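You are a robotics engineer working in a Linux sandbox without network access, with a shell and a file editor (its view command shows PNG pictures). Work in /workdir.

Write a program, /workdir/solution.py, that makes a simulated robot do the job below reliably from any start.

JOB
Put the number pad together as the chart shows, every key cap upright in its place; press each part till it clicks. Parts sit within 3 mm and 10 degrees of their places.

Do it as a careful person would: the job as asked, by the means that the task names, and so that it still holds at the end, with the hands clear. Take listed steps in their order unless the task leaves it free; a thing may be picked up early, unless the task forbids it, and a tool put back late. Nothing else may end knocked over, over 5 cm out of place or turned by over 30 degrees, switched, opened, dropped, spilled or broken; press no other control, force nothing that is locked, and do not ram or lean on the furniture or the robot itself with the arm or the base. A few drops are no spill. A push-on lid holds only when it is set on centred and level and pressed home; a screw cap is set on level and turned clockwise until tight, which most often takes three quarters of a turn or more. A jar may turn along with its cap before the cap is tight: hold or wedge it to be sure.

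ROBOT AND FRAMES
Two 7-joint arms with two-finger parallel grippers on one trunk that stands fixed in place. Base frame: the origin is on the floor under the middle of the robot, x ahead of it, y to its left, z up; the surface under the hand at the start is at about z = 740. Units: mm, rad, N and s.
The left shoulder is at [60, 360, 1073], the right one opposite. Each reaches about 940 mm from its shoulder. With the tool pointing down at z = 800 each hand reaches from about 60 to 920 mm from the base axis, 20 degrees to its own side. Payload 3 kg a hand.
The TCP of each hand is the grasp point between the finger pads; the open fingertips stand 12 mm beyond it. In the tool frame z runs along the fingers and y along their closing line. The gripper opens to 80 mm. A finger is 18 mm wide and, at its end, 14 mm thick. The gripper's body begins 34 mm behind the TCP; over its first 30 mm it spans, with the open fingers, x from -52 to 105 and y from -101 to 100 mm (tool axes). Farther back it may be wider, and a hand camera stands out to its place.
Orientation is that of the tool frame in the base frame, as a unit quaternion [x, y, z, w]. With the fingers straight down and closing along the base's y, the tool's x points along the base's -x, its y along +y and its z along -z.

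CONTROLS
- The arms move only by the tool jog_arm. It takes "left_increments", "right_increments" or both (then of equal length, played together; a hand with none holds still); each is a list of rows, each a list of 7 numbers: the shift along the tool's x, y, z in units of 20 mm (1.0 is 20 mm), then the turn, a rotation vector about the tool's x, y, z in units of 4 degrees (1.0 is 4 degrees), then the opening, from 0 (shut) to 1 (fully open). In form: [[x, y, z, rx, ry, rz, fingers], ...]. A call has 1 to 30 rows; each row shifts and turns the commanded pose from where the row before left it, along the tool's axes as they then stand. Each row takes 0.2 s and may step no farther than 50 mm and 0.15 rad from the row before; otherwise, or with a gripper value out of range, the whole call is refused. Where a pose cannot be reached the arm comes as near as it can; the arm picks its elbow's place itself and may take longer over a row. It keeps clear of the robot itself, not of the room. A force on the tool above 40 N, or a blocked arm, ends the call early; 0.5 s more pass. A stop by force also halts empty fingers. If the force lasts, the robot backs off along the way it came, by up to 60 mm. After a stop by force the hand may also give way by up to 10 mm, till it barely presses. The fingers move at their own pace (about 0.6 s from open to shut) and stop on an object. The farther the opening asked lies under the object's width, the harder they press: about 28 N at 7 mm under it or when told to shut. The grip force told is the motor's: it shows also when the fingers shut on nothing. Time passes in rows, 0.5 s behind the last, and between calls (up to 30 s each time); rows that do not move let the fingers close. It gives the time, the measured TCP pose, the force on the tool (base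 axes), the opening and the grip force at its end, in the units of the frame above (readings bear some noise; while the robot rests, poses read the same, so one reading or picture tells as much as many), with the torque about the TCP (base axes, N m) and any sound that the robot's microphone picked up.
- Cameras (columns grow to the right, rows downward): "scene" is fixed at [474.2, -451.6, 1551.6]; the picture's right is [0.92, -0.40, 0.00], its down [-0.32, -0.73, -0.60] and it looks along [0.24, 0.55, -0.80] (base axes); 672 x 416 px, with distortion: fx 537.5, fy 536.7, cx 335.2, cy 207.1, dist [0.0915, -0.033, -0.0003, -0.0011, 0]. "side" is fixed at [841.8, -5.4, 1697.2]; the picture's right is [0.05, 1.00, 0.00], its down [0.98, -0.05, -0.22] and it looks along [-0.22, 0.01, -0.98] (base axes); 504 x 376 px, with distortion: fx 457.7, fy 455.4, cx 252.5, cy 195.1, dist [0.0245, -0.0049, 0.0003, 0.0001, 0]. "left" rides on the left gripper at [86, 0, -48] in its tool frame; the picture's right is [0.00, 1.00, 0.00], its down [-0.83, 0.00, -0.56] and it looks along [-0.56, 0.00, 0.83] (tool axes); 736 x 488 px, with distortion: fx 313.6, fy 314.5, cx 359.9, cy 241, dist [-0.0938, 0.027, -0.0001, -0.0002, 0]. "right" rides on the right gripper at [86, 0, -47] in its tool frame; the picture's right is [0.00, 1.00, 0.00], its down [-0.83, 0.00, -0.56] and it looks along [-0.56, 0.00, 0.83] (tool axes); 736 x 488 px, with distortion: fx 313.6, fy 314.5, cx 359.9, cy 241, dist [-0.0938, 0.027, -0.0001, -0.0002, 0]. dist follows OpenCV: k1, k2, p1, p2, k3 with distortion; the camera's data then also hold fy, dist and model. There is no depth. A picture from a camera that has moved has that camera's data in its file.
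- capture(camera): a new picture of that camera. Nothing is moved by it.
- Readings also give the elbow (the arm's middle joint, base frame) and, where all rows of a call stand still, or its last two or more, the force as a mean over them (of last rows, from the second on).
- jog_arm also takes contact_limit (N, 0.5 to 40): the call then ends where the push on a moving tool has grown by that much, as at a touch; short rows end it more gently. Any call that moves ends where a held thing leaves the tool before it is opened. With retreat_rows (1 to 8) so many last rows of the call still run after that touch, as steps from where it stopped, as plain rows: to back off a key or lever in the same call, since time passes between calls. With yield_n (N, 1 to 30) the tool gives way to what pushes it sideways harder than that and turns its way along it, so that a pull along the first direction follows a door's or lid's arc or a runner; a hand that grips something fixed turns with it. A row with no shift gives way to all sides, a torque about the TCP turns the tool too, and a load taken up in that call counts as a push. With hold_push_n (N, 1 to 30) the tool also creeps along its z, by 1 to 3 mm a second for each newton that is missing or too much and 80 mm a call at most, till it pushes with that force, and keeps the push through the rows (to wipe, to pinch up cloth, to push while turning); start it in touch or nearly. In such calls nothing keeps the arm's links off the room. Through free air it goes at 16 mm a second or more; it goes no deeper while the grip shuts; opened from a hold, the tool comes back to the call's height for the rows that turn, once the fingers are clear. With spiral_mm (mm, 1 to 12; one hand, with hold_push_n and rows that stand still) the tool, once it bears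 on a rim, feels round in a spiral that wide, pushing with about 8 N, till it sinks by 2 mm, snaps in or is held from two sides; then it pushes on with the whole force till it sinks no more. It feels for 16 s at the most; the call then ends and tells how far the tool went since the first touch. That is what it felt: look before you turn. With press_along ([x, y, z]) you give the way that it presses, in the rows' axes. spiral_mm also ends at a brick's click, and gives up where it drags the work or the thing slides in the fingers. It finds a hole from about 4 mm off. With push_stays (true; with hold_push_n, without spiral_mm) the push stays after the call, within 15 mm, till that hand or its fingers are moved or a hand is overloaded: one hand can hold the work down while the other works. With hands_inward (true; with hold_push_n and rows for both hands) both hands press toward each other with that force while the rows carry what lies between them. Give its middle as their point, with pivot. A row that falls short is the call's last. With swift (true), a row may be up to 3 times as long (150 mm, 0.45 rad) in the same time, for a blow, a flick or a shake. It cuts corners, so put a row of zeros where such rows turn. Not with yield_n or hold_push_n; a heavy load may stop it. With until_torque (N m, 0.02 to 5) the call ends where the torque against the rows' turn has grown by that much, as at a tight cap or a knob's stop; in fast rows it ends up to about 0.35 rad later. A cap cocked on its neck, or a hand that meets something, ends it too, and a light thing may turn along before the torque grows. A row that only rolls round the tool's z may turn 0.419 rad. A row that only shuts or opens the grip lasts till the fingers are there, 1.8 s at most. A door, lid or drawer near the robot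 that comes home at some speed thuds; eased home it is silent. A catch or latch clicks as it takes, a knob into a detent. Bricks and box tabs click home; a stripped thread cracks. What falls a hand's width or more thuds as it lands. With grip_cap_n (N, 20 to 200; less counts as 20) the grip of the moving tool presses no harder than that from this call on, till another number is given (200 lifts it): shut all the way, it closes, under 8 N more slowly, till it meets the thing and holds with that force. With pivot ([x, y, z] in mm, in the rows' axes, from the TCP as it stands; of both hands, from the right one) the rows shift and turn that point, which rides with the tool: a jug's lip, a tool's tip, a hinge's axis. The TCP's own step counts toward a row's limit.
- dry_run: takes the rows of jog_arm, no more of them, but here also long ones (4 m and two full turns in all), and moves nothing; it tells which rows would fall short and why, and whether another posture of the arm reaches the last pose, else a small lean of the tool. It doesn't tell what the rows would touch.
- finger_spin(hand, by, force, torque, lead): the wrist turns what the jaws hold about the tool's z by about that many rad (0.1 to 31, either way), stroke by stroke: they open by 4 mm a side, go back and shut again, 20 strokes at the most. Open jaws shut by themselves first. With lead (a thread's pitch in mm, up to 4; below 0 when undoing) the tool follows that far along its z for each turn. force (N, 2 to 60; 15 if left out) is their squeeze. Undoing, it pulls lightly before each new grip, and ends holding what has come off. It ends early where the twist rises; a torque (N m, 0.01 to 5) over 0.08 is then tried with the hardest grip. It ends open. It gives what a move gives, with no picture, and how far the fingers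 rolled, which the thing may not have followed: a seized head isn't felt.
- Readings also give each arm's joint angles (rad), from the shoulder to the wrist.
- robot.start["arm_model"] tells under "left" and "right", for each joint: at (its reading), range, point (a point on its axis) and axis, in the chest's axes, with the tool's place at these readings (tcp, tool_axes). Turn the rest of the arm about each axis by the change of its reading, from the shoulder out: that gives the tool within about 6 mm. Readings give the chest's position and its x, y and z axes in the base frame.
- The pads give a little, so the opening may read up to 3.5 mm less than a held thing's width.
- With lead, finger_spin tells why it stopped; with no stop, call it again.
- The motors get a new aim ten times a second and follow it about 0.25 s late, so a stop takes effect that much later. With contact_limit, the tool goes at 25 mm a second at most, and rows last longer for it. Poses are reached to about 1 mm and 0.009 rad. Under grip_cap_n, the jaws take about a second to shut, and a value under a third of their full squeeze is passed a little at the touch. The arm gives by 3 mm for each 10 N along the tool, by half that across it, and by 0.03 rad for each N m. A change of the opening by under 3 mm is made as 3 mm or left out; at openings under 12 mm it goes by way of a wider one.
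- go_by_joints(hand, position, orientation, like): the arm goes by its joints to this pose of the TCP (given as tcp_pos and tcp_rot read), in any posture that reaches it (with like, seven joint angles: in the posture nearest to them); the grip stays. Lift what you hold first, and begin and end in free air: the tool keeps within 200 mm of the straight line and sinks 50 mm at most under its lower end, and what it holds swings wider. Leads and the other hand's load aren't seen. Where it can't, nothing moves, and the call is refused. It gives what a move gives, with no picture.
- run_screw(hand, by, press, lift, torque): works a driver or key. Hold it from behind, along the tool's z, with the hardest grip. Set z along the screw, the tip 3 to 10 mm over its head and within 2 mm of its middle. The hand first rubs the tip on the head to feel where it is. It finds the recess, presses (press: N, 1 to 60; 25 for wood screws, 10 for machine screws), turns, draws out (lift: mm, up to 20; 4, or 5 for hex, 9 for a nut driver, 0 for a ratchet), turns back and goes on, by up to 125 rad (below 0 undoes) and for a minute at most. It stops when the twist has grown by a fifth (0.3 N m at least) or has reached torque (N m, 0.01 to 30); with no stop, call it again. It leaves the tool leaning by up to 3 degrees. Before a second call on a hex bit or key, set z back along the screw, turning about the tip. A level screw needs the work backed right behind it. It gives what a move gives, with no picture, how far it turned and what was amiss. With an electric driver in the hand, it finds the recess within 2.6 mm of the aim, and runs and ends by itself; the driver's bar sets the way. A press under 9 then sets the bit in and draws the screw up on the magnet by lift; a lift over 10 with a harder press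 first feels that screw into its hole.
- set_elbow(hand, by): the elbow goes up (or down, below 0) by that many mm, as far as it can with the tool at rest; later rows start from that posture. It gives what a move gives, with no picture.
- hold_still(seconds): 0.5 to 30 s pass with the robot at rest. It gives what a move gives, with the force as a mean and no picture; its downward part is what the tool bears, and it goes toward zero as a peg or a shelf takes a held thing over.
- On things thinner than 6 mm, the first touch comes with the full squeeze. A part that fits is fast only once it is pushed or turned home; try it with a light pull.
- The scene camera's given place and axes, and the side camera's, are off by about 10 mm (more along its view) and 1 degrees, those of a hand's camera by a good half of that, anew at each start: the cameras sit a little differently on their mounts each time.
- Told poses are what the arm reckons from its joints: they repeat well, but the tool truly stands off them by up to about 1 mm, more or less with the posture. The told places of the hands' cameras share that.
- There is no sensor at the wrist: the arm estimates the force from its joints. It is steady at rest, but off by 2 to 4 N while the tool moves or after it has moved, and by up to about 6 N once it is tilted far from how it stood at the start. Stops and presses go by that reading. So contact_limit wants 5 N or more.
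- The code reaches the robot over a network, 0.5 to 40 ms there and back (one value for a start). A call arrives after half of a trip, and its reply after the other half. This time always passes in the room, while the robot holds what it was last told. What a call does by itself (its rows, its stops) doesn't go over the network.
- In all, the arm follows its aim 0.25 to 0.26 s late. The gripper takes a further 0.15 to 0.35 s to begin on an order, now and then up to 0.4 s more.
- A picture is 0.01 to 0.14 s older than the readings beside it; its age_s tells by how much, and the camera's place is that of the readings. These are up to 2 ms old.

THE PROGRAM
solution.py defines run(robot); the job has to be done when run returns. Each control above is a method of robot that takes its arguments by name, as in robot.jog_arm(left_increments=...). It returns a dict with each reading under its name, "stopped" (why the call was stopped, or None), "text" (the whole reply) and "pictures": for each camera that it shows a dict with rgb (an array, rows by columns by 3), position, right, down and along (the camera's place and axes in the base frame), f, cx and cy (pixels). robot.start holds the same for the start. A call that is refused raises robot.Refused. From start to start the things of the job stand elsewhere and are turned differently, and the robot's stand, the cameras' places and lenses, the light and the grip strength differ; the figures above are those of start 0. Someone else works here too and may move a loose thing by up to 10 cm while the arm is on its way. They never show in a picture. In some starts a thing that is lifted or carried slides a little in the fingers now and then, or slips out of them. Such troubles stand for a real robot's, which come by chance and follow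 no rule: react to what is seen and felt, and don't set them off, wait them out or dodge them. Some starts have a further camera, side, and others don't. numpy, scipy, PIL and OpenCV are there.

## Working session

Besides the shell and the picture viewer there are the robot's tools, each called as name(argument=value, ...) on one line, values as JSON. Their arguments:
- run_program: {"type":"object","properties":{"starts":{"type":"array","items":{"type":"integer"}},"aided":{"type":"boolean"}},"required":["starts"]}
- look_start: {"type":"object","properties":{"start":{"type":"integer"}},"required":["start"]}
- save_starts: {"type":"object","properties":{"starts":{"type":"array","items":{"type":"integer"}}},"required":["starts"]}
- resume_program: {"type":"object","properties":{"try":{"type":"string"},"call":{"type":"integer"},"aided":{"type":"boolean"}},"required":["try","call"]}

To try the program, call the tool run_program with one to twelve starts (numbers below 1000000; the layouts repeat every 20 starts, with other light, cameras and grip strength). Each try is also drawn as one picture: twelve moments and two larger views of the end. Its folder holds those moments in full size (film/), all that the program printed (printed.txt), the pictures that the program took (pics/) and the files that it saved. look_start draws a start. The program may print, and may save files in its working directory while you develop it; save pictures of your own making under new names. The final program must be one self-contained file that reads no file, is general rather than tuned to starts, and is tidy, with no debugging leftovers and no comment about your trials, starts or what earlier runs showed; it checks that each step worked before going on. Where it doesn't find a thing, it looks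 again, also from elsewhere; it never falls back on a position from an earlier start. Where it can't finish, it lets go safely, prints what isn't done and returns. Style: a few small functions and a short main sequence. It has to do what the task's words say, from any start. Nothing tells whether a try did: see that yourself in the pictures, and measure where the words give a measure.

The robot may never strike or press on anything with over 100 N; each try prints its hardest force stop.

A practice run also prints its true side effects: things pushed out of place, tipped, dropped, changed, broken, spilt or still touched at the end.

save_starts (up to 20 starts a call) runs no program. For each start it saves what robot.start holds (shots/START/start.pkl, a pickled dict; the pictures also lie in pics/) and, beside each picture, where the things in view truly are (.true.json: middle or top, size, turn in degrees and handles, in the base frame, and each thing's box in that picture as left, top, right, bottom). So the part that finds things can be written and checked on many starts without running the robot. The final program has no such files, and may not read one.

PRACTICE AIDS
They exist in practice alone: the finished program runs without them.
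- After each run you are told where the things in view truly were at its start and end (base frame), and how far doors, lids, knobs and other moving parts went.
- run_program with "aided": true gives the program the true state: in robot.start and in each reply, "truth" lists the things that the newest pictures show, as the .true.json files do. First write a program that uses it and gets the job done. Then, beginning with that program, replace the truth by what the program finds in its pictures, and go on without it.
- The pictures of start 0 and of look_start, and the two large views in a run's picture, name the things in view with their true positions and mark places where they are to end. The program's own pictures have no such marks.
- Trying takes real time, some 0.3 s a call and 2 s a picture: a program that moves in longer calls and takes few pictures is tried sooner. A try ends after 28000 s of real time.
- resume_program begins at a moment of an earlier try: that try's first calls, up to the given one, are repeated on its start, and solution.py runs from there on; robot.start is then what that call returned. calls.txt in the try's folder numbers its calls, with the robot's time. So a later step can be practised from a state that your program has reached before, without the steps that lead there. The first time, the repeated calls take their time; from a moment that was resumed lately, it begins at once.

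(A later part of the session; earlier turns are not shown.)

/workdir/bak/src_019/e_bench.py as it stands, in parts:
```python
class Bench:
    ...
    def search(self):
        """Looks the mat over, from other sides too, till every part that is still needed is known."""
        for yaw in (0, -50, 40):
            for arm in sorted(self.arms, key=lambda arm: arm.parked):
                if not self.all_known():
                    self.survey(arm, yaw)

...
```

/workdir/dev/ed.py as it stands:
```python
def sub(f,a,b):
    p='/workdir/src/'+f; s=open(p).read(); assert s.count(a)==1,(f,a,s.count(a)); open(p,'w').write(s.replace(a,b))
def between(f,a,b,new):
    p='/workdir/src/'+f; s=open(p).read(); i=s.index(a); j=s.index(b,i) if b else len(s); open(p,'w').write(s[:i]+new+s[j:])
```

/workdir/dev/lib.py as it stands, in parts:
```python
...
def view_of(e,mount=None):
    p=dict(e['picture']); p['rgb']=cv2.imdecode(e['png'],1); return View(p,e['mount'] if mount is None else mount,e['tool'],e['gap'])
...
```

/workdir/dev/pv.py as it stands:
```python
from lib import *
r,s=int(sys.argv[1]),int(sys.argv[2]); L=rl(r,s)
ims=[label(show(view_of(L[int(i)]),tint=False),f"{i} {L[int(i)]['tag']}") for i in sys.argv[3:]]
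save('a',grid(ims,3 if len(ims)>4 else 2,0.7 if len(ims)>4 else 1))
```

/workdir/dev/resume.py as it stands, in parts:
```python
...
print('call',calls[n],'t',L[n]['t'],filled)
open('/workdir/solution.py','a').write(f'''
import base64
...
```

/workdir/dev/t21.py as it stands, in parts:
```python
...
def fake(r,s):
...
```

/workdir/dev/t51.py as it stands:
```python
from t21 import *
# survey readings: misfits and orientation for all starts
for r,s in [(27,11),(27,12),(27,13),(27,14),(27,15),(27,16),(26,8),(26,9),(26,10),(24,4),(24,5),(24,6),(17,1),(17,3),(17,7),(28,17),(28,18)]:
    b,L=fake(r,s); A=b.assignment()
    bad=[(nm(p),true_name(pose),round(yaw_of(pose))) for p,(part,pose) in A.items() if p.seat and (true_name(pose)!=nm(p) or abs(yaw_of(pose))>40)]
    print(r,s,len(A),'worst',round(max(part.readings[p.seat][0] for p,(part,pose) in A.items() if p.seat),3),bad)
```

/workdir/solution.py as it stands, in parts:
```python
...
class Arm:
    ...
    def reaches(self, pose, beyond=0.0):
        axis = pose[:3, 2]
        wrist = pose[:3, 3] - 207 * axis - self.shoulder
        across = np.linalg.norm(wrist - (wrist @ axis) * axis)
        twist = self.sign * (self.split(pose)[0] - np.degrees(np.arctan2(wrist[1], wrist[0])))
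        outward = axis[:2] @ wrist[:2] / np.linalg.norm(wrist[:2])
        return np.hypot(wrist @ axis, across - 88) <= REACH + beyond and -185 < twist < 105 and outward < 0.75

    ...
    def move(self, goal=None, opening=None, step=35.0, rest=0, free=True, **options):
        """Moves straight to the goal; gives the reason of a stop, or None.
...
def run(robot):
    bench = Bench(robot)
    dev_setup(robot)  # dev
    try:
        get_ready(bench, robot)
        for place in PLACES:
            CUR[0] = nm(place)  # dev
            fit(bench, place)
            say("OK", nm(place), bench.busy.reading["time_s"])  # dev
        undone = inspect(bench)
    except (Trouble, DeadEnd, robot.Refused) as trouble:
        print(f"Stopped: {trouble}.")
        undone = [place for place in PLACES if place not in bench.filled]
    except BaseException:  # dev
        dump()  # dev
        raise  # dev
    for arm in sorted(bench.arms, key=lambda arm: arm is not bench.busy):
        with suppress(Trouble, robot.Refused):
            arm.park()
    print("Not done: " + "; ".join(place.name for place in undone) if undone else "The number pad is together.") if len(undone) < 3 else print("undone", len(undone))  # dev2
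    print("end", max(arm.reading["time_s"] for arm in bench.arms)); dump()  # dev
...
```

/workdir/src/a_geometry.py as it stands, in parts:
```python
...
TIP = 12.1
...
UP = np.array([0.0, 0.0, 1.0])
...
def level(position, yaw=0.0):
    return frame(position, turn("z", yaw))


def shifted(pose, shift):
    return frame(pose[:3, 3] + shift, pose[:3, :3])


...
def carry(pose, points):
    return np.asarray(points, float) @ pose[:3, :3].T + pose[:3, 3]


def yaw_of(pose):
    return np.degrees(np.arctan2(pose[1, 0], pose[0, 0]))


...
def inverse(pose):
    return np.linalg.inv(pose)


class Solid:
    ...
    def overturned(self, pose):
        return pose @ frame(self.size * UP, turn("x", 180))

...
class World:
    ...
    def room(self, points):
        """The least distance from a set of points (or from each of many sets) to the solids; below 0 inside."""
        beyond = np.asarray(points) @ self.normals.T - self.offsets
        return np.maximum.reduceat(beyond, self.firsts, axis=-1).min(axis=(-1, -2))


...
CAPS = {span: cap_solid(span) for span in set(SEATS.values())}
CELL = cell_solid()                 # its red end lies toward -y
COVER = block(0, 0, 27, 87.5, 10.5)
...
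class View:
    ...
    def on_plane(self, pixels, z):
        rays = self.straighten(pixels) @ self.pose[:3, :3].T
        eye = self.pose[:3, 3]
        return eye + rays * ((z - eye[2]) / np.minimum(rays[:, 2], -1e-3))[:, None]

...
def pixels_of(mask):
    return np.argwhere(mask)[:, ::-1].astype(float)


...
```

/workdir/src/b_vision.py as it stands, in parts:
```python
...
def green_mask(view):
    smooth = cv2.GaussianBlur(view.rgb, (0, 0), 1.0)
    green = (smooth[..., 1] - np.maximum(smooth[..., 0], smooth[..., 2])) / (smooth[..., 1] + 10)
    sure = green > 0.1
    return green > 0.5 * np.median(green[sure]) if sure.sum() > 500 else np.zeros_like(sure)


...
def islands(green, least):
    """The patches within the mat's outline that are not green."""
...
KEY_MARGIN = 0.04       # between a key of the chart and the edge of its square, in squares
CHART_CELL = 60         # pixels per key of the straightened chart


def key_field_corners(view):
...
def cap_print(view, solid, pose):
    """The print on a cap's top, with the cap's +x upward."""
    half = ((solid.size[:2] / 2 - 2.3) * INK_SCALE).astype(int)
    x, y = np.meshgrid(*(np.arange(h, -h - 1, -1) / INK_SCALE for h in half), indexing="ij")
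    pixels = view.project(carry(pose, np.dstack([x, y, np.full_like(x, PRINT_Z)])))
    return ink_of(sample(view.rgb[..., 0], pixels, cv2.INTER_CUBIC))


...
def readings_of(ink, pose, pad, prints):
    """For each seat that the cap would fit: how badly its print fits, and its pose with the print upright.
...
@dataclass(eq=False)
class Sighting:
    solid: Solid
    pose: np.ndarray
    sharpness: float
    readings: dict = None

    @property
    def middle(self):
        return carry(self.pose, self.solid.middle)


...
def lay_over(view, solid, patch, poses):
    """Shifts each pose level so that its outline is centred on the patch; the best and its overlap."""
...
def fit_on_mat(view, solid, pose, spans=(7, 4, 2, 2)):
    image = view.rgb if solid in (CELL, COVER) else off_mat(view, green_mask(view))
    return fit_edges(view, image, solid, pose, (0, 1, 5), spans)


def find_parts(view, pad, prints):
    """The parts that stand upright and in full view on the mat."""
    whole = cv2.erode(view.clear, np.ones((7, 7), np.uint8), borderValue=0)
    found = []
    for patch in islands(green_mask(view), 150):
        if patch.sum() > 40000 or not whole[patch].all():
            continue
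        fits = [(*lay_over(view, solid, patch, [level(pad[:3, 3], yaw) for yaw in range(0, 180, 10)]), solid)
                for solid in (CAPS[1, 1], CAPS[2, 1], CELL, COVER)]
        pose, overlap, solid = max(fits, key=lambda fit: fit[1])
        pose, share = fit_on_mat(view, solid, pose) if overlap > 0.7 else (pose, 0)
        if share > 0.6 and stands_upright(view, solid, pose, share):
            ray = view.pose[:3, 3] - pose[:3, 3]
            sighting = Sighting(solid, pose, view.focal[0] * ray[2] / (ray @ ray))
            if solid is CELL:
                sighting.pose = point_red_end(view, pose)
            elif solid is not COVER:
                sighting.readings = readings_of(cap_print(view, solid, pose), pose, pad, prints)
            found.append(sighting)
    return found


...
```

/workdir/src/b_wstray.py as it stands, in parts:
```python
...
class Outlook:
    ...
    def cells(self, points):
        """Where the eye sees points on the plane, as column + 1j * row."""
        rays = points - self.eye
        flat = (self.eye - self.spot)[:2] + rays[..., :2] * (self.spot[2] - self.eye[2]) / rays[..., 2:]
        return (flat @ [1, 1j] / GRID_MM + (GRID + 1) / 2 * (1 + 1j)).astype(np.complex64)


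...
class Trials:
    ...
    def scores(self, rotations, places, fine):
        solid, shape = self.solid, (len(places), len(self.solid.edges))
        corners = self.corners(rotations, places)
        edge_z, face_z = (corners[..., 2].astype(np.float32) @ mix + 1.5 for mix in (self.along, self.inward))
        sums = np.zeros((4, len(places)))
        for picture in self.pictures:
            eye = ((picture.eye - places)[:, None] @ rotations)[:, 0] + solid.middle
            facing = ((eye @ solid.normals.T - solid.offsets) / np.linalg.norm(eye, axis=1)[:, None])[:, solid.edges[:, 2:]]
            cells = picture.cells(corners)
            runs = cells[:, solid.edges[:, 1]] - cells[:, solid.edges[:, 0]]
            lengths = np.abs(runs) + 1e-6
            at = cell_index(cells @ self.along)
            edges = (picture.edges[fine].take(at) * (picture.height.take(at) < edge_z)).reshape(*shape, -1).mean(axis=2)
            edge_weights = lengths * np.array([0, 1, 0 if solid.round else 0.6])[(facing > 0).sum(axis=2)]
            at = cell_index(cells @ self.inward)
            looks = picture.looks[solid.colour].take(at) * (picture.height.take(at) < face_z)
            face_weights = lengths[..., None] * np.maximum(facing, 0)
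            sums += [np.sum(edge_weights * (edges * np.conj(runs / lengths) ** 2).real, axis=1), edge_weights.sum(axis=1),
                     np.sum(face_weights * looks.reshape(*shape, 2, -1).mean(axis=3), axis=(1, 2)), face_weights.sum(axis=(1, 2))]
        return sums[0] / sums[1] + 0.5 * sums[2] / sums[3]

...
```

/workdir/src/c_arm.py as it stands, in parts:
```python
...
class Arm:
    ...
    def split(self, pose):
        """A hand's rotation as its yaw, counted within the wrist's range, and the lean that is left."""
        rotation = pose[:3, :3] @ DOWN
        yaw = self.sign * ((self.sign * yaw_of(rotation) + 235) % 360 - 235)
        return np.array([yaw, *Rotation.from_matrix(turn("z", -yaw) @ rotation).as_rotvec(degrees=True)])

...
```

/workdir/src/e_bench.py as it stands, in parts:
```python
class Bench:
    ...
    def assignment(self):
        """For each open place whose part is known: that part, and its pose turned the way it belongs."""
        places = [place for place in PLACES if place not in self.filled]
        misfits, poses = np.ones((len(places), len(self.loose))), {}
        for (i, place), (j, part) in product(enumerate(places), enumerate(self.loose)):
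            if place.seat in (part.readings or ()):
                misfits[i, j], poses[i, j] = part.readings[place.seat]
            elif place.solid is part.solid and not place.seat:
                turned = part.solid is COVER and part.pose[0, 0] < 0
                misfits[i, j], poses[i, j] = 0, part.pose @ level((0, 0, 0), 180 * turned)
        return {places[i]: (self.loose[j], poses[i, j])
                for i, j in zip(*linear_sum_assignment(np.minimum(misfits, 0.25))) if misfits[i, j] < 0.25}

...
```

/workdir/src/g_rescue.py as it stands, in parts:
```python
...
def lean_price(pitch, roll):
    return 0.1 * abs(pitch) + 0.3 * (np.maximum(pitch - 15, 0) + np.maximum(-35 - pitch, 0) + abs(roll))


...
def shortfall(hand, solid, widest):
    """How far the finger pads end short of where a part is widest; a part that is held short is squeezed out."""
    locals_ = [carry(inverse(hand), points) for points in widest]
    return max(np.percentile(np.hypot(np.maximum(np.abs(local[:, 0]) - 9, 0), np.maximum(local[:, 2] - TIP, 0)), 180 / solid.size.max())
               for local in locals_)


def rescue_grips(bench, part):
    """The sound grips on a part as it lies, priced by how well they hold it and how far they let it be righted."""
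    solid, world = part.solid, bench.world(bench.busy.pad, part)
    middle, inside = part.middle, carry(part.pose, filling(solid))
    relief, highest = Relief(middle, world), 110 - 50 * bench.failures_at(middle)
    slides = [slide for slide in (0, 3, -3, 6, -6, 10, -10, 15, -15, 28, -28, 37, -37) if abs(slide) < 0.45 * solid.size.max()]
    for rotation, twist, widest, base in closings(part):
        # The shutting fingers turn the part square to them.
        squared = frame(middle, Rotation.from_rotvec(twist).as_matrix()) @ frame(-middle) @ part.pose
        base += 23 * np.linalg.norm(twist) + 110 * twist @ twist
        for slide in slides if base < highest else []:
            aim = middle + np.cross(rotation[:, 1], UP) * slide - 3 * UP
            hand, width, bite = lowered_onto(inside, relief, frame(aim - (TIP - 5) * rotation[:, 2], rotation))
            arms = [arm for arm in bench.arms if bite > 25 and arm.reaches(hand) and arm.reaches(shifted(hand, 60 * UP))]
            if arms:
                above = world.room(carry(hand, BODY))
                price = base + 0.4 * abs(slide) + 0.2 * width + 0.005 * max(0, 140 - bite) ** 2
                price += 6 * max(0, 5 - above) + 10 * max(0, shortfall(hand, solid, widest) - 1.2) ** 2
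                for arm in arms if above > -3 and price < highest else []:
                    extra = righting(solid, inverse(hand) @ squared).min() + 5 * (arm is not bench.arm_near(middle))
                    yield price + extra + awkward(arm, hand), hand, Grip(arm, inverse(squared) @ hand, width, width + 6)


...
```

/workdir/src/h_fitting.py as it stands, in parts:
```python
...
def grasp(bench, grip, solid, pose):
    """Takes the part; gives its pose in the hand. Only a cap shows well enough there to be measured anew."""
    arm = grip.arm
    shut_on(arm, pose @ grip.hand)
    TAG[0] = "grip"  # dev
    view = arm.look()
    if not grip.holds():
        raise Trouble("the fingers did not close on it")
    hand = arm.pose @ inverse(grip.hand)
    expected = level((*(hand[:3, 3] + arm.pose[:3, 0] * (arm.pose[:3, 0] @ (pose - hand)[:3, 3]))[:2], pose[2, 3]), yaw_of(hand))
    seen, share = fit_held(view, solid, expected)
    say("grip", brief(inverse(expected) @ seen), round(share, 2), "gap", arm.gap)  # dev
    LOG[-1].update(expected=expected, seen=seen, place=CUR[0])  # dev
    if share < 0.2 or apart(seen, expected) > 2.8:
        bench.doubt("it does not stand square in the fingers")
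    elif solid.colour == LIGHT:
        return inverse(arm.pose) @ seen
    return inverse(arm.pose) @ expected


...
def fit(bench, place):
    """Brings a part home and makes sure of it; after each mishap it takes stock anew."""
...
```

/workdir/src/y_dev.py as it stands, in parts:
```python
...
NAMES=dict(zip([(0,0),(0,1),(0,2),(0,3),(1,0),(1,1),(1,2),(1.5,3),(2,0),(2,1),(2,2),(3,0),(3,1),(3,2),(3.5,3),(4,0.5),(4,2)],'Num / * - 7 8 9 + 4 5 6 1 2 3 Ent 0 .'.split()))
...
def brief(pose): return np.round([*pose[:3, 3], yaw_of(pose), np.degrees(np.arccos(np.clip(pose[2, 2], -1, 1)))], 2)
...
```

```bash
cd /workdir; for d in runs/01[5-9]* runs/02* runs/03*; do [ -f $d/trace.txt ] || continue; python - $d <<'E'
import sys,re
d=sys.argv[1]; T=open(d+'/trace.txt').read().split('\n'); tag=''; out=[]; n=0; last=''
for i,l in enumerate(T):
    if l.startswith('   # picture'): tag=' '.join(l.split()[3:]); n+=tag in('grip','rescue grip')
    if l.startswith('EVENT') and ('slipped' in l or 'slid' in l):
        prev=[p for p in T[max(0,i-8):i] if 'left the tool' in p]
        pos=re.search(r'\[(.*?)\]',prev[0]).group(1) if prev else ''
        out.append(f"{l.split('TROUBLE')[0][6:].strip()}:{'out' if 'slipped' in l else 'slid'}@{tag}#{n}({pos})")
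print(d[5:],n,*out)
E
done
```

```text
017_start1 2
017_start3 18 / low check it slid in the fingers:slid@low#5() 1 low check it slid in the fingers:slid@low#11()
017_start4 17 cell:out@hover#1(847.2, 135.3, 810.7) - low check it slipped out of the fingers:out@low#3(768.1, -22.1, 793.7) / low check it slipped out of the fingers:out@low#6() 6:out@hover#16(728.4, -213.7, 808.2)
017_start5 21 4:out@hover#9(727.6, 34.7, 827.8) 2:out@hover#19(791.0, -214.2, 808.6) 2:out@hover#20(790.0, -214.1, 809.4)
017_start6 19 cell:out@hover#1(796.2, 5.8, 833.9) 3 low check it slid in the fingers:slid@low#13() 8 low check it slid in the fingers:slid@low#17() 2:out@hover#19(724.7, -23.6, 826.9)
017_start7 19
020_start3 4
020_start7 9 cell cover:slid@hover#3() cell cover:out@grip#4(779.5, -71.8, 819.4) cell cover:slid@hover#7()
021_start2 21 9:out@rescue grip#19(747.5, -19.6, 823.4) 9:out@rescue grip#20(747.8, -20.7, 819.0) 9:out@rescue grip#21(780.2, -75.2, 828.5)
022_start2 3
023_start2 5
024_start4 3 cell cover:out@grip#2(800.8, -61.6, 828.9)
024_start5 21 3:out@grip#14(722.6, -77.1, 819.1)
024_start6 20
025_start4 4
026_start10 9
026_start8 23
026_start9 13
027_start11 19
027_start12 23 +:out@grip#16(746.1, 41.0, 820.8) 2:out@grip#20(746.4, -147.5, 817.7)
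027_start13 20
027_start14 24 -:out@grip#4(772.4, 43.7, 826.0)
027_start15 22 1:out@grip#12(674.7, -215.5, 808.0) 3:slid@hover#14() 5:slid@hover#17()
027_start16 23 /:out@grip#6(766.0, 13.3, 831.8) /:out@before rescue#6(739.3, 27.2, 787.8) +:slid@hover#18() 6:out@grip#21(728.8, -215.0, 809.4)
028_start17 27 *:out@grip#11(702.0, 103.5, 816.9) /:out@rescue grip#15(734.6, -19.3, 830.7) 0:out@grip#27(664.6, 174.3, 808.7)
028_start18 25
029_start18 2
030_start10 40 5:out@rescue grip#28(701.9, 28.0, 828.3) 5:out@rescue grip#29(701.3, 27.5, 828.9) 5:out@rescue grip#30(695.5, 124.9, 829.0) 8:slid@hover#33()
030_start17 44 cell:out@grip#1(847.7, 134.9, 811.6) cell:out@grip#4(793.5, 77.1, 821.2) 4:slid@hover#26()
030_start18 38
031_start0 0
031_start1 0
031_start11 0
031_start2 0
031_start9 0
032_start0 14
032_start1 5
032_start2 4
032_start9 14
```

```bash
cd /workdir; head -20 runs/032_start9/printed.txt | cut -c1-170; grep -n "missing" runs/032_start9/trace.txt | head -5; grep "picture [5-7][0-9] " runs/032_start9/trace.txt | awk '{printf "%s:%s ",$3,$4}'; grep "EVENT cell" runs/030_start17/trace.txt | cut -c1-150
```

```text
cell #23 detour
cell #25 drop [23. 85. 23. -2.  7.]
cell #25 TROUBLE dropped on purpose
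cell #25 detour
cell #37 drop [ 35. 123. -20.  -2.   9.]
cell #37 TROUBLE dropped on purpose
cell #49 drop [ 24. 100.  36.  -5.   7.]
cell #49 detour
cell #49 TROUBLE dropped on purpose
cell #49 detour
cell #65 locate at [815. 105.] 1 [ 787.41  164.59  750.24 -158.49    0.13] 0.95
cell #65 locate at [815. 105.] 3 [815.09 137.57 763.41   6.49 173.75] 0.84
cell #65 rescue left price 11 w 16 from [787. 165. 763.] [22.  0.  0.] to [775. 274. 763.] [-15.   0.   0.] tilt 0.13
cell #81 locate at [775. 275.] 1 [774.22 275.01 749.67 -15.41   1.06] 0.97
cell #81 rescue left price 11 w 16 from [774. 275. 763.] [-15.   0.   0.] to [774. 274. 763.] [-15.   0.   0.] tilt 0.96
cell #82 TROUBLE it is no longer where it was seen
cell #83 detour
cell cover #96 rescue right price 47 w 26 from [ 848. -138.  768.] [ 94. -10.   0.] to [ 723. -266.  768.] [-0.  0.  0.] tilt 0.05
cell cover #104 drop [ 21. -71. -39.   5.   5.]
cell cover #104 detour
278:missing ['cell', '+']
350:missing ['+']
561:missing ['cell cover']
622:missing ['cell cover']
680:missing ['cell cover']
50:landed 51:landed 52:survey 53:survey 54:survey 55:survey 56:survey 57:survey 58:survey 59:survey 60:hunt 61:hunt 62:hunt 63:hunt 64:hunt 65:hunt 66:before 67:rescue 68:survey 69:survey 70:survey 71:survey 72:survey 73:survey 74:survey 75:survey 76:hunt 77:hunt 78:hunt 79:hunt EVENT cell detour
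EVENT cell TROUBLE it slipped out of the fingers
EVENT cell locate at [848. 135.] 2 [783.74 170.93 750.34 123.16   0.73] 0.96
EVENT cell locate at [848. 135.] 3 [790.17 138.17 750.9   -4.3   32.57] 0.85
EVENT cell locate at [848. 135.] 1 [899.53  57.93 751.4  -90.53 130.62] 0.32
EVENT cell rescue left price 14 w 37 from [784. 171. 763.] [-57.   0.   0.] to [784. 275. 764.] [-75.   0.   0.] tilt 0.32
EVENT cell locate at [784. 275.] 2 [778.68 320.58 752.56 -88.46 103.18] 0.27
EVENT cell locate at [678. 275.] 2 [662.94 320.55 752.43  91.46 103.07] 0.27
EVENT cell locate at [784. 169.] 3 [ 801.18  139.58  756.47 -175.51   83.5 ] 0.83
EVENT cell locate at [784. 169.] 2 [776.76 110.24 750.6    7.48   2.53] 0.79
EVENT cell rescue left price 16 w 37 from [777. 110. 763.] [7. 0. 0.] to [715. 275. 764.] [-75.   0.   0.] tilt 2.52
EVENT cell TROUBLE it slipped out of the fingers
EVENT cell cover push right price 21 from [ 871. -135.  766.] [180.   0.  20.] by [-22.   0.   0.]
```

```bash
cd /workdir/dev; python pv.py 32 9 68 69 70 71 79 82; cat > t55.py <<'E'
from t21 import *
b,L=fake(32,9)
for n in (68,69,70,71):
    e=L[n]; v=view_of(e); pad=e['pad']
    whole = cv2.erode(v.clear, np.ones((7, 7), np.uint8), borderValue=0)
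    for patch in islands(green_mask(v),150):
        c=v.on_plane([pixels_of(patch).mean(axis=0)],755)[0]
        if np.hypot(c[0]-774,c[1]-275)<25:
            fits = [(*lay_over(v, solid, patch, [level(pad[:3, 3], yaw) for yaw in range(0, 180, 10)]), solid) for solid in (CAPS[1, 1], CAPS[2, 1], CELL, COVER)]
            pose, overlap, solid = max(fits, key=lambda fit: fit[1]); p2,share=fit_on_mat(v,solid,pose)
            print(n,c,patch.sum(),whole[patch].all(),[round(f[1],2) for f in fits],brief(p2),share,fit_on_mat(v, solid, solid.overturned(p2))[1])
    for p in find_parts(v,pad,b.prints):
        if np.hypot(p.pose[0,3]-774,p.pose[1,3]-275)<25: print('  found',{NAMES[k]:round(x[0],2) for k,x in (p.readings or {}).items()})
E
python t55.py
```

```text
68 [796.88 274.33 755.  ] 3979 False [0.17, 0.32, 0.35, 0.76] [800.42 272.55 749.9   90.94   0.  ] 0.4878048780487805 0.5416666666666666
69 [772.89 275.04 755.  ] 2493 True [0.49, 0.92, 0.61, 0.35] [774.48 275.33 749.9  164.66   0.  ] 1.0 0.8351648351648352
  found {'+': np.float64(0.03), 'Ent': np.float64(0.43), '0': np.float64(0.52)}
70 [772.97 275.21 755.  ] 4050 True [0.47, 0.92, 0.58, 0.32] [774.4  275.41 749.9  164.98   0.  ] 1.0 0.648936170212766
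  found {'+': np.float64(0.02), 'Ent': np.float64(0.42), '0': np.float64(0.53)}
71 [783.13 272.41 755.  ] 5282 True [0.92, 0.54, 0.4, 0.17] [783.56 272.58 749.9   74.47   0.  ] 0.6986301369863014 0.589041095890411
  found {'Num': np.float64(0.75), '/': np.float64(1.0), '*': np.float64(1.0), '7': np.float64(1.0), '8': np.float64(1.0), '9': np.float64(1.0), '4': np.float64(1.0), '5': np.float64(1.0), '6': np.float64(1.0), '1': np.float64(1.0), '2': np.float64(1.0), '3': np.float64(1.0), '-': np.float64(1.0), '.': np.float64(1.0)}
```

View /workdir/v/a.png

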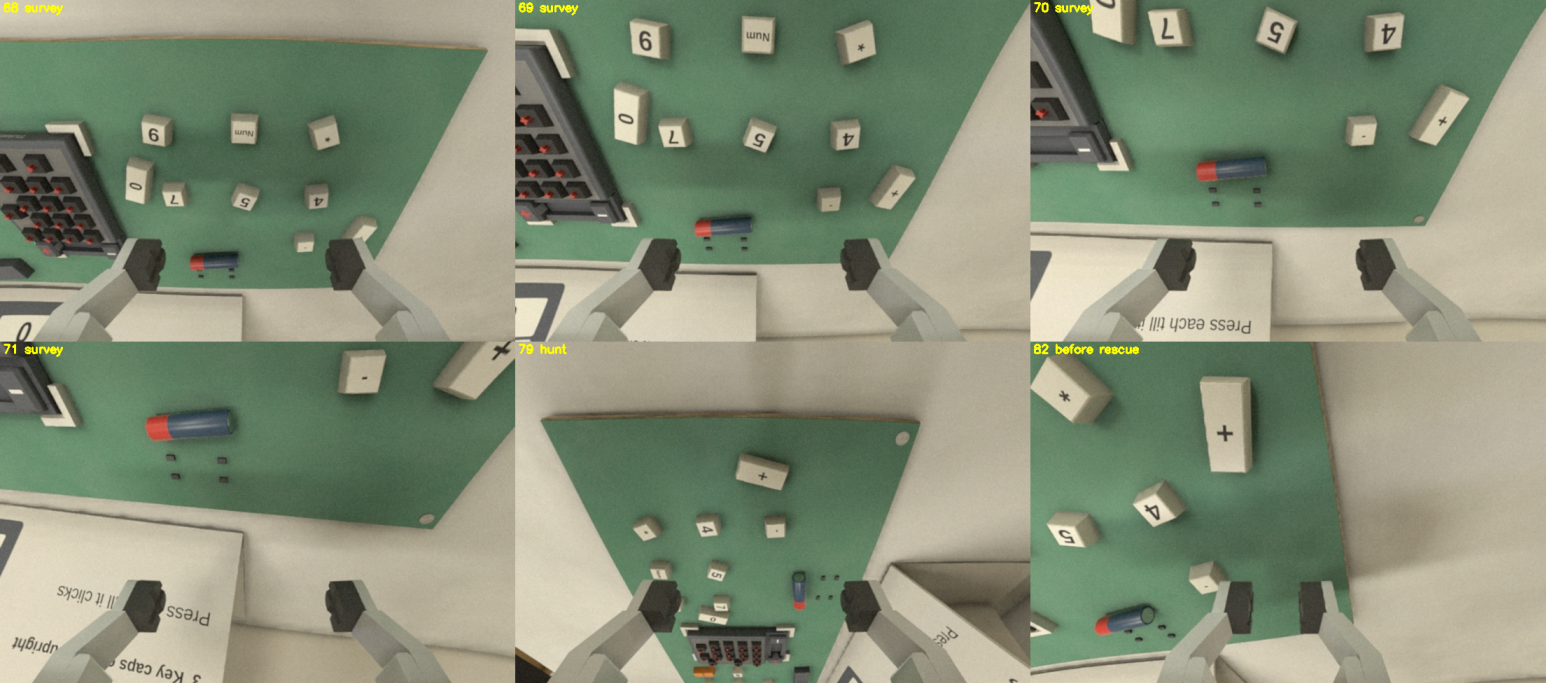

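```bash
cd /workdir/dev; python - <<'E'
from ed import *
sub('b_vision.py','''                sighting.readings = readings_of(cap_print(view, solid, pose), pose, pad, prints)
            found.append(sighting)
''','''                sighting.readings = readings_of(cap_print(view, solid, pose), pose, pad, prints)
            if not sighting.readings or min(misfit for misfit, _ in sighting.readings.values()) < UNREADABLE:
                found.append(sighting)
''')
sub('b_vision.py','''CHART_CELL = 60         # pixels per key of the straightened chart
''','''CHART_CELL = 60         # pixels per key of the straightened chart
UNREADABLE = 0.25       # the misfit from which a print is not that of a key
''')
sub('e_bench.py','''np.minimum(misfits, 0.25))) if misfits[i, j] < 0.25}''','''np.minimum(misfits, UNREADABLE)))
                if misfits[i, j] < UNREADABLE}''')
E
python t51.py | cut -c1-40 | tr '\n' ';'
cat > /workdir/final.py <<'E'
import glob,re
out=[]
for f in sorted(glob.glob('/workdir/src/[a-z]_*.py')):
    if f.endswith('y_dev.py'): continue
    for line in open(f).read().splitlines():
        if line.endswith('# dev'): continue
        if line.endswith('# dev2'): line=line[:line.index(' if len(undone) < 3')]
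        out.append(line)
s='\n'.join(out)+'\n'
open('/workdir/solution.py','w').write(s)
for i,l in enumerate(out,1):
    if len(l)>120: print(i,len(l),l.strip())
print(len(out))
E
python /workdir/final.py; cd /workdir; python -m pyflakes solution.py 2>&1 | head
```

```text
27 11 19 worst 0.038 [('8', '8', 96), (';27 12 19 worst 0.049 [('8', '8', 96), (';27 13 19 worst 0.055 [('8', '8', 96), (';27 14 19 worst 0.048 [('8', '8', 96), (';27 15 19 worst 0.036 [('8', '8', 96), (';27 16 19 worst 0.04 [('8', '8', 96), ('6;26 8 19 worst 0.053 [('8', '8', 96), ('6;26 9 19 worst 0.047 [('+', '?', 22), ('8;26 10 19 worst 0.04 [('8', '8', 96), ('6;24 4 19 worst 0.043 [('8', '8', 96), ('6;24 5 19 worst 0.058 [('8', '8', 96), ('6;24 6 19 worst 0.046 [('8', '8', 96), ('6;17 1 19 worst 0.049 [('8', '8', 96), ('6;17 3 19 worst 0.053 [('8', '8', 96), ('6;17 7 19 worst 0.038 [('8', '8', 96), ('6;28 17 19 worst 0.046 [('8', '8', 96), (';28 18 19 worst 0.055 [('8', '8', 96), (';133 122 self.offsets = np.hstack([solid.offsets + solid.normals @ (pose[:3, 3] @ pose[:3, :3]) for solid, pose in things])
691 124 box = tuple(slice(*np.clip([side.min(), side.max() + 2], 0, GRID).astype(int)) for side in (cells.imag, cells.real))
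792 124 facing = ((eye @ solid.normals.T - solid.offsets) / np.linalg.norm(eye, axis=1)[:, None])[:, solid.edges[:, 2:]]
802 122 sums += [np.sum(edge_weights * (edges * np.conj(runs / lengths) ** 2).real, axis=1), edge_weights.sum(axis=1),
803 130 np.sum(face_weights * looks.reshape(*shape, 2, -1).mean(axis=3), axis=(1, 2)), face_weights.sum(axis=(1, 2))]
839 134 turned = Rotation.from_rotvec(steps[..., 3:].reshape(-1, 3) * 2 / solid.size.max()).as_matrix() @ turned.reshape(-1, 3, 3)
1380 130 yield rotation, np.cross(axis * np.sign(along), rotation[:, 1]), widest, lean_price(pitch, roll) + 0.7 * abs(roll)
1399 136 return max(np.percentile(np.hypot(np.maximum(np.abs(local[:, 0]) - 9, 0), np.maximum(local[:, 2] - TIP, 0)), 180 / solid.size.max())
1408 127 slides = [slide for slide in (0, 3, -3, 6, -6, 10, -10, 15, -15, 28, -28, 37, -37) if abs(slide) < 0.45 * solid.size.max()]
1416 121 arms = [arm for arm in bench.arms if bite > 25 and arm.reaches(hand) and arm.reaches(shifted(hand, 60 * UP))]
1446 124 if min(spare, inland, above + 3, others.room(carry(goal, fingers))) > 3 and arm.reaches(shifted(goal, -9 * UP)):
1496 121 options = [(price + spread * random.gumbel(), *how) for price, *how in pushes(bench, part, suits) if price < highest]
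1506 121 arm.move(shifted(arm.aim, 10 * stroke / np.linalg.norm(stroke) + 16 * UP), step=1.2, free=False, contact_limit=9)
1654 129 expected = level((*(hand[:3, 3] + arm.pose[:3, 0] * (arm.pose[:3, 0] @ (pose - hand)[:3, 3]))[:2], pose[2, 3]), yaw_of(hand))
1784 122 doubtful = [place for place in doubtful if not lies_in_place(view, place, arm.pad @ place.pose, bench.prints)]
1801
python3.13: No module named pyflakes
```

```bash
cd /workdir/dev; python - <<'E'
from ed import *
sub('a_geometry.py','''np.hstack([solid.offsets + solid.normals @ (pose[:3, 3] @ pose[:3, :3]) for solid, pose in things])''',
'''np.hstack([solid.offsets + solid.normals @ (pose[:3, 3] @ pose[:3, :3])
                                  for solid, pose in things])''')
sub('b_vision.py','''class Sighting:
''','''class Sighting:
    """A part as it was seen; its sharpness tells how far to trust that."""
''')
sub('b_wstray.py','''GRID).astype(int)) for side in (cells.imag, cells.real))
        slopes''','''GRID).astype(int))
                    for side in (cells.imag, cells.real))
        slopes''')
sub('b_wstray.py','''            facing = ((eye @ solid.normals.T - solid.offsets) / np.linalg.norm(eye, axis=1)[:, None])[:, solid.edges[:, 2:]]
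''','''            facing = (eye @ solid.normals.T - solid.offsets) / np.linalg.norm(eye, axis=1)[:, None]
            facing = facing[:, solid.edges[:, 2:]]
''')
between('b_wstray.py','''            sums += [np.sum(edge''','''        return sums[0]''','''            sums += [np.sum(edge_weights * (edges * np.conj(runs / lengths) ** 2).real, axis=1),
                     edge_weights.sum(axis=1),
                     np.sum(face_weights * looks.reshape(*shape, 2, -1).mean(axis=3), axis=(1, 2)),
                     face_weights.sum(axis=(1, 2))]
''')
sub('b_wstray.py','''            turned = Rotation.from_rotvec(steps[..., 3:].reshape(-1, 3) * 2 / solid.size.max()).as_matrix() @ turned.reshape(-1, 3, 3)
''','''            twists = Rotation.from_rotvec(steps[..., 3:].reshape(-1, 3) * 2 / solid.size.max())
            turned = twists.as_matrix() @ turned.reshape(-1, 3, 3)
''')
sub('g_rescue.py','''                yield rotation, np.cross(axis * np.sign(along), rotation[:, 1]), widest, lean_price(pitch, roll) + 0.7 * abs(roll)
''','''                twist = np.cross(axis * np.sign(along), rotation[:, 1])
                yield rotation, twist, widest, lean_price(pitch, roll) + 0.7 * abs(roll)
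''')
between('g_rescue.py','''    locals_ = [carry''','''def rescue_grips''','''    sides = [carry(inverse(hand), points) for points in widest]
    misses = [np.hypot(np.maximum(np.abs(side[:, 0]) - 9, 0), np.maximum(side[:, 2] - TIP, 0)) for side in sides]
    return max(np.percentile(miss, 180 / solid.size.max()) for miss in misses)


''')
sub('g_rescue.py','''37, -37) if abs(slide)''','''37, -37)
              if abs(slide)''')
sub('g_rescue.py','''            arms = [arm for arm in bench.arms if bite > 25 and''','''            arms = [arm for arm in bench.arms
                    if bite > 25 and''')
sub('g_rescue.py','''            if min(spare, inland, above + 3, others.room(carry(goal, fingers))) > 3 and arm.reaches(shifted(goal, -9 * UP)):
''','''            beside = others.room(carry(goal, fingers))
            if min(spare, inland, above + 3, beside) > 3 and arm.reaches(shifted(goal, -9 * UP)):
''')
sub('g_rescue.py','''random.gumbel(), *how) for price''','''random.gumbel(), *how)
               for price''')
sub('g_rescue.py','''        arm.move(shifted(arm.aim, 10 * stroke / np.linalg.norm(stroke) + 16 * UP), step=1.2, free=False, contact_limit=9)
''','''        over = shifted(arm.aim, 10 * stroke / np.linalg.norm(stroke) + 16 * UP)
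        arm.move(over, step=1.2, free=False, contact_limit=9)
''')
sub('h_fitting.py','''    hand = arm.pose @ inverse(grip.hand)
    expected = level((*(hand[:3, 3] + arm.pose[:3, 0] * (arm.pose[:3, 0] @ (pose - hand)[:3, 3]))[:2], pose[2, 3]), yaw_of(hand))
''','''    planned, along = arm.pose @ inverse(grip.hand), arm.pose[:3, 0]
    centred = planned[:3, 3] + along * (along @ (pose - planned)[:3, 3])
    expected = level((*centred[:2], pose[2, 3]), yaw_of(planned))
''')
sub('z_run.py','''            doubtful = [place for place in doubtful if not''','''            doubtful = [place for place in doubtful
                        if not''')
E
cd ..; cp -r src bak/src_033; python final.py; python - <<'E'
import ast,builtins,re
s=open('/workdir/solution.py').read(); t=ast.parse(s)
defs={n.name for n in ast.walk(t) if isinstance(n,(ast.FunctionDef,ast.ClassDef))}
stores={n.id for n in ast.walk(t) if isinstance(n,ast.Name) and isinstance(n.ctx,ast.Store)}|{n.arg for n in ast.walk(t) if isinstance(n,ast.arg)}|{(a.asname or a.name) for n in ast.walk(t) if isinstance(n,(ast.Import,ast.ImportFrom)) for a in n.names}|{n.name for n in ast.walk(t) if isinstance(n,ast.ExceptHandler)}
loads={n.id for n in ast.walk(t) if isinstance(n,ast.Name) and isinstance(n.ctx,ast.Load)}; attrs={n.attr for n in ast.walk(t) if isinstance(n,ast.Attribute) and isinstance(n.ctx,ast.Load)}
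print('undefined',loads-defs-stores-set(dir(builtins)))
print('unused',(defs|stores)-loads-attrs)
print('attrs unused',{n.attr for n in ast.walk(t) if isinstance(n,ast.Attribute) and isinstance(n.ctx,ast.Store)}-attrs)
for f in ast.walk(t):
    if isinstance(f,ast.FunctionDef):
        st={n.id for n in ast.walk(f) if isinstance(n,ast.Name) and isinstance(n.ctx,ast.Store)}|{a.arg for a in f.args.args}; ld={n.id for n in ast.walk(f) if isinstance(n,ast.Name) and isinstance(n.ctx,ast.Load)}
        if st-ld-{'_','self'}: print(f.name,st-ld-{'_','self'})
E
grep -n "dev\b\|say(\|event(\|TAG\|LOG\|open(" solution.py; tail -50 solution.py
```

```text
1816
undefined set()
unused {None, '_'}
attrs unused set()
rescue {'price'}
            reason = "it did not click"
        bench.loose, bench.strays = [], []
    raise Trouble(reason)


# ---------------------------------------------------------------- the job

def get_ready(bench, robot):
    """Sets up both cameras, reads the chart and finds the parts."""
    guesses = pad_guesses([View(picture) for picture in robot.start["pictures"].values()], TABLE_Z + 20)
    bench.busy.park()
    for arm in bench.arms:
        bench.make_way_for(arm)
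        calibrate(arm, guesses)
        guesses = [arm.pad[:3, 3], *guesses]
        if bench.prints is None:
            bench.prints, bench.chart = find_chart(arm) or (None, None)
        if bench.prints is not None:
            for each in bench.arms:
                each.chart = World([(CHART, bench.chart)])
            bench.survey(arm)
    if bench.prints is None:
        raise Trouble("the chart was not found")


def inspect(bench):
    """The places, of those that show, whose part is seen from no side to sit as it should."""
    arm, doubtful = bench.busy, PLACES[1:]
    for x, yaw in ((-15, 0), (40, 0), (10, -90)):
        if doubtful:
            view = look_at(arm, carry(arm.pad, [x, 0, 31]), 150, arm.sign * yaw)
            doubtful = [place for place in doubtful
                        if not lies_in_place(view, place, arm.pad @ place.pose, bench.prints)]
    return doubtful


def run(robot):
    bench = Bench(robot)
    try:
        get_ready(bench, robot)
        for place in PLACES:
            fit(bench, place)
        undone = inspect(bench)
    except (Trouble, DeadEnd, robot.Refused) as trouble:
        print(f"Stopped: {trouble}.")
        undone = [place for place in PLACES if place not in bench.filled]
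    for arm in sorted(bench.arms, key=lambda arm: arm is not bench.busy):
        with suppress(Trouble, robot.Refused):
            arm.park()
    print("Not done: " + "; ".join(place.name for place in undone) if undone else "The number pad is together.")
```

```bash
cd /workdir; python - <<'E'
s=open('final.py').read()
s=s.replace("open('/workdir/solution.py','w')","s=s.replace('price, start, grip, part = min(','_, start, grip, part = min(').replace('price, arm, start, stroke = min(','_, arm, start, stroke = min(')\nopen('/workdir/solution.py','w')")
open('final.py','w').write(s)
E
python final.py; python -c "import runpy; runpy.run_path('solution.py')"; cp solution.py bak/final_033.py; md5sum solution.py; cat dev/fin.py
```

```text
1816
d62055dd48e90c17e9410e98fc76a3eb  solution.py
from lib import *
r=int(sys.argv[1]); ims=[]
for s in map(int,sys.argv[2:]):
    L=rl(r,s); e=[e for e in L if e['tag']=='final'][0]; v=view_of(e)
    x,y=np.meshgrid(np.arange(92,-62,-.4),np.arange(56,-56,-.4),indexing='ij')
    im=sample(v.rgb,v.project(carry(e['pad'],np.dstack([x,y,0*x+32]))))
    ims.append(label(np.clip(im*200/np.percentile(im,95),0,255).astype(np.uint8),s))
save('a',grid(ims,min(6,len(ims)),0.9))
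```

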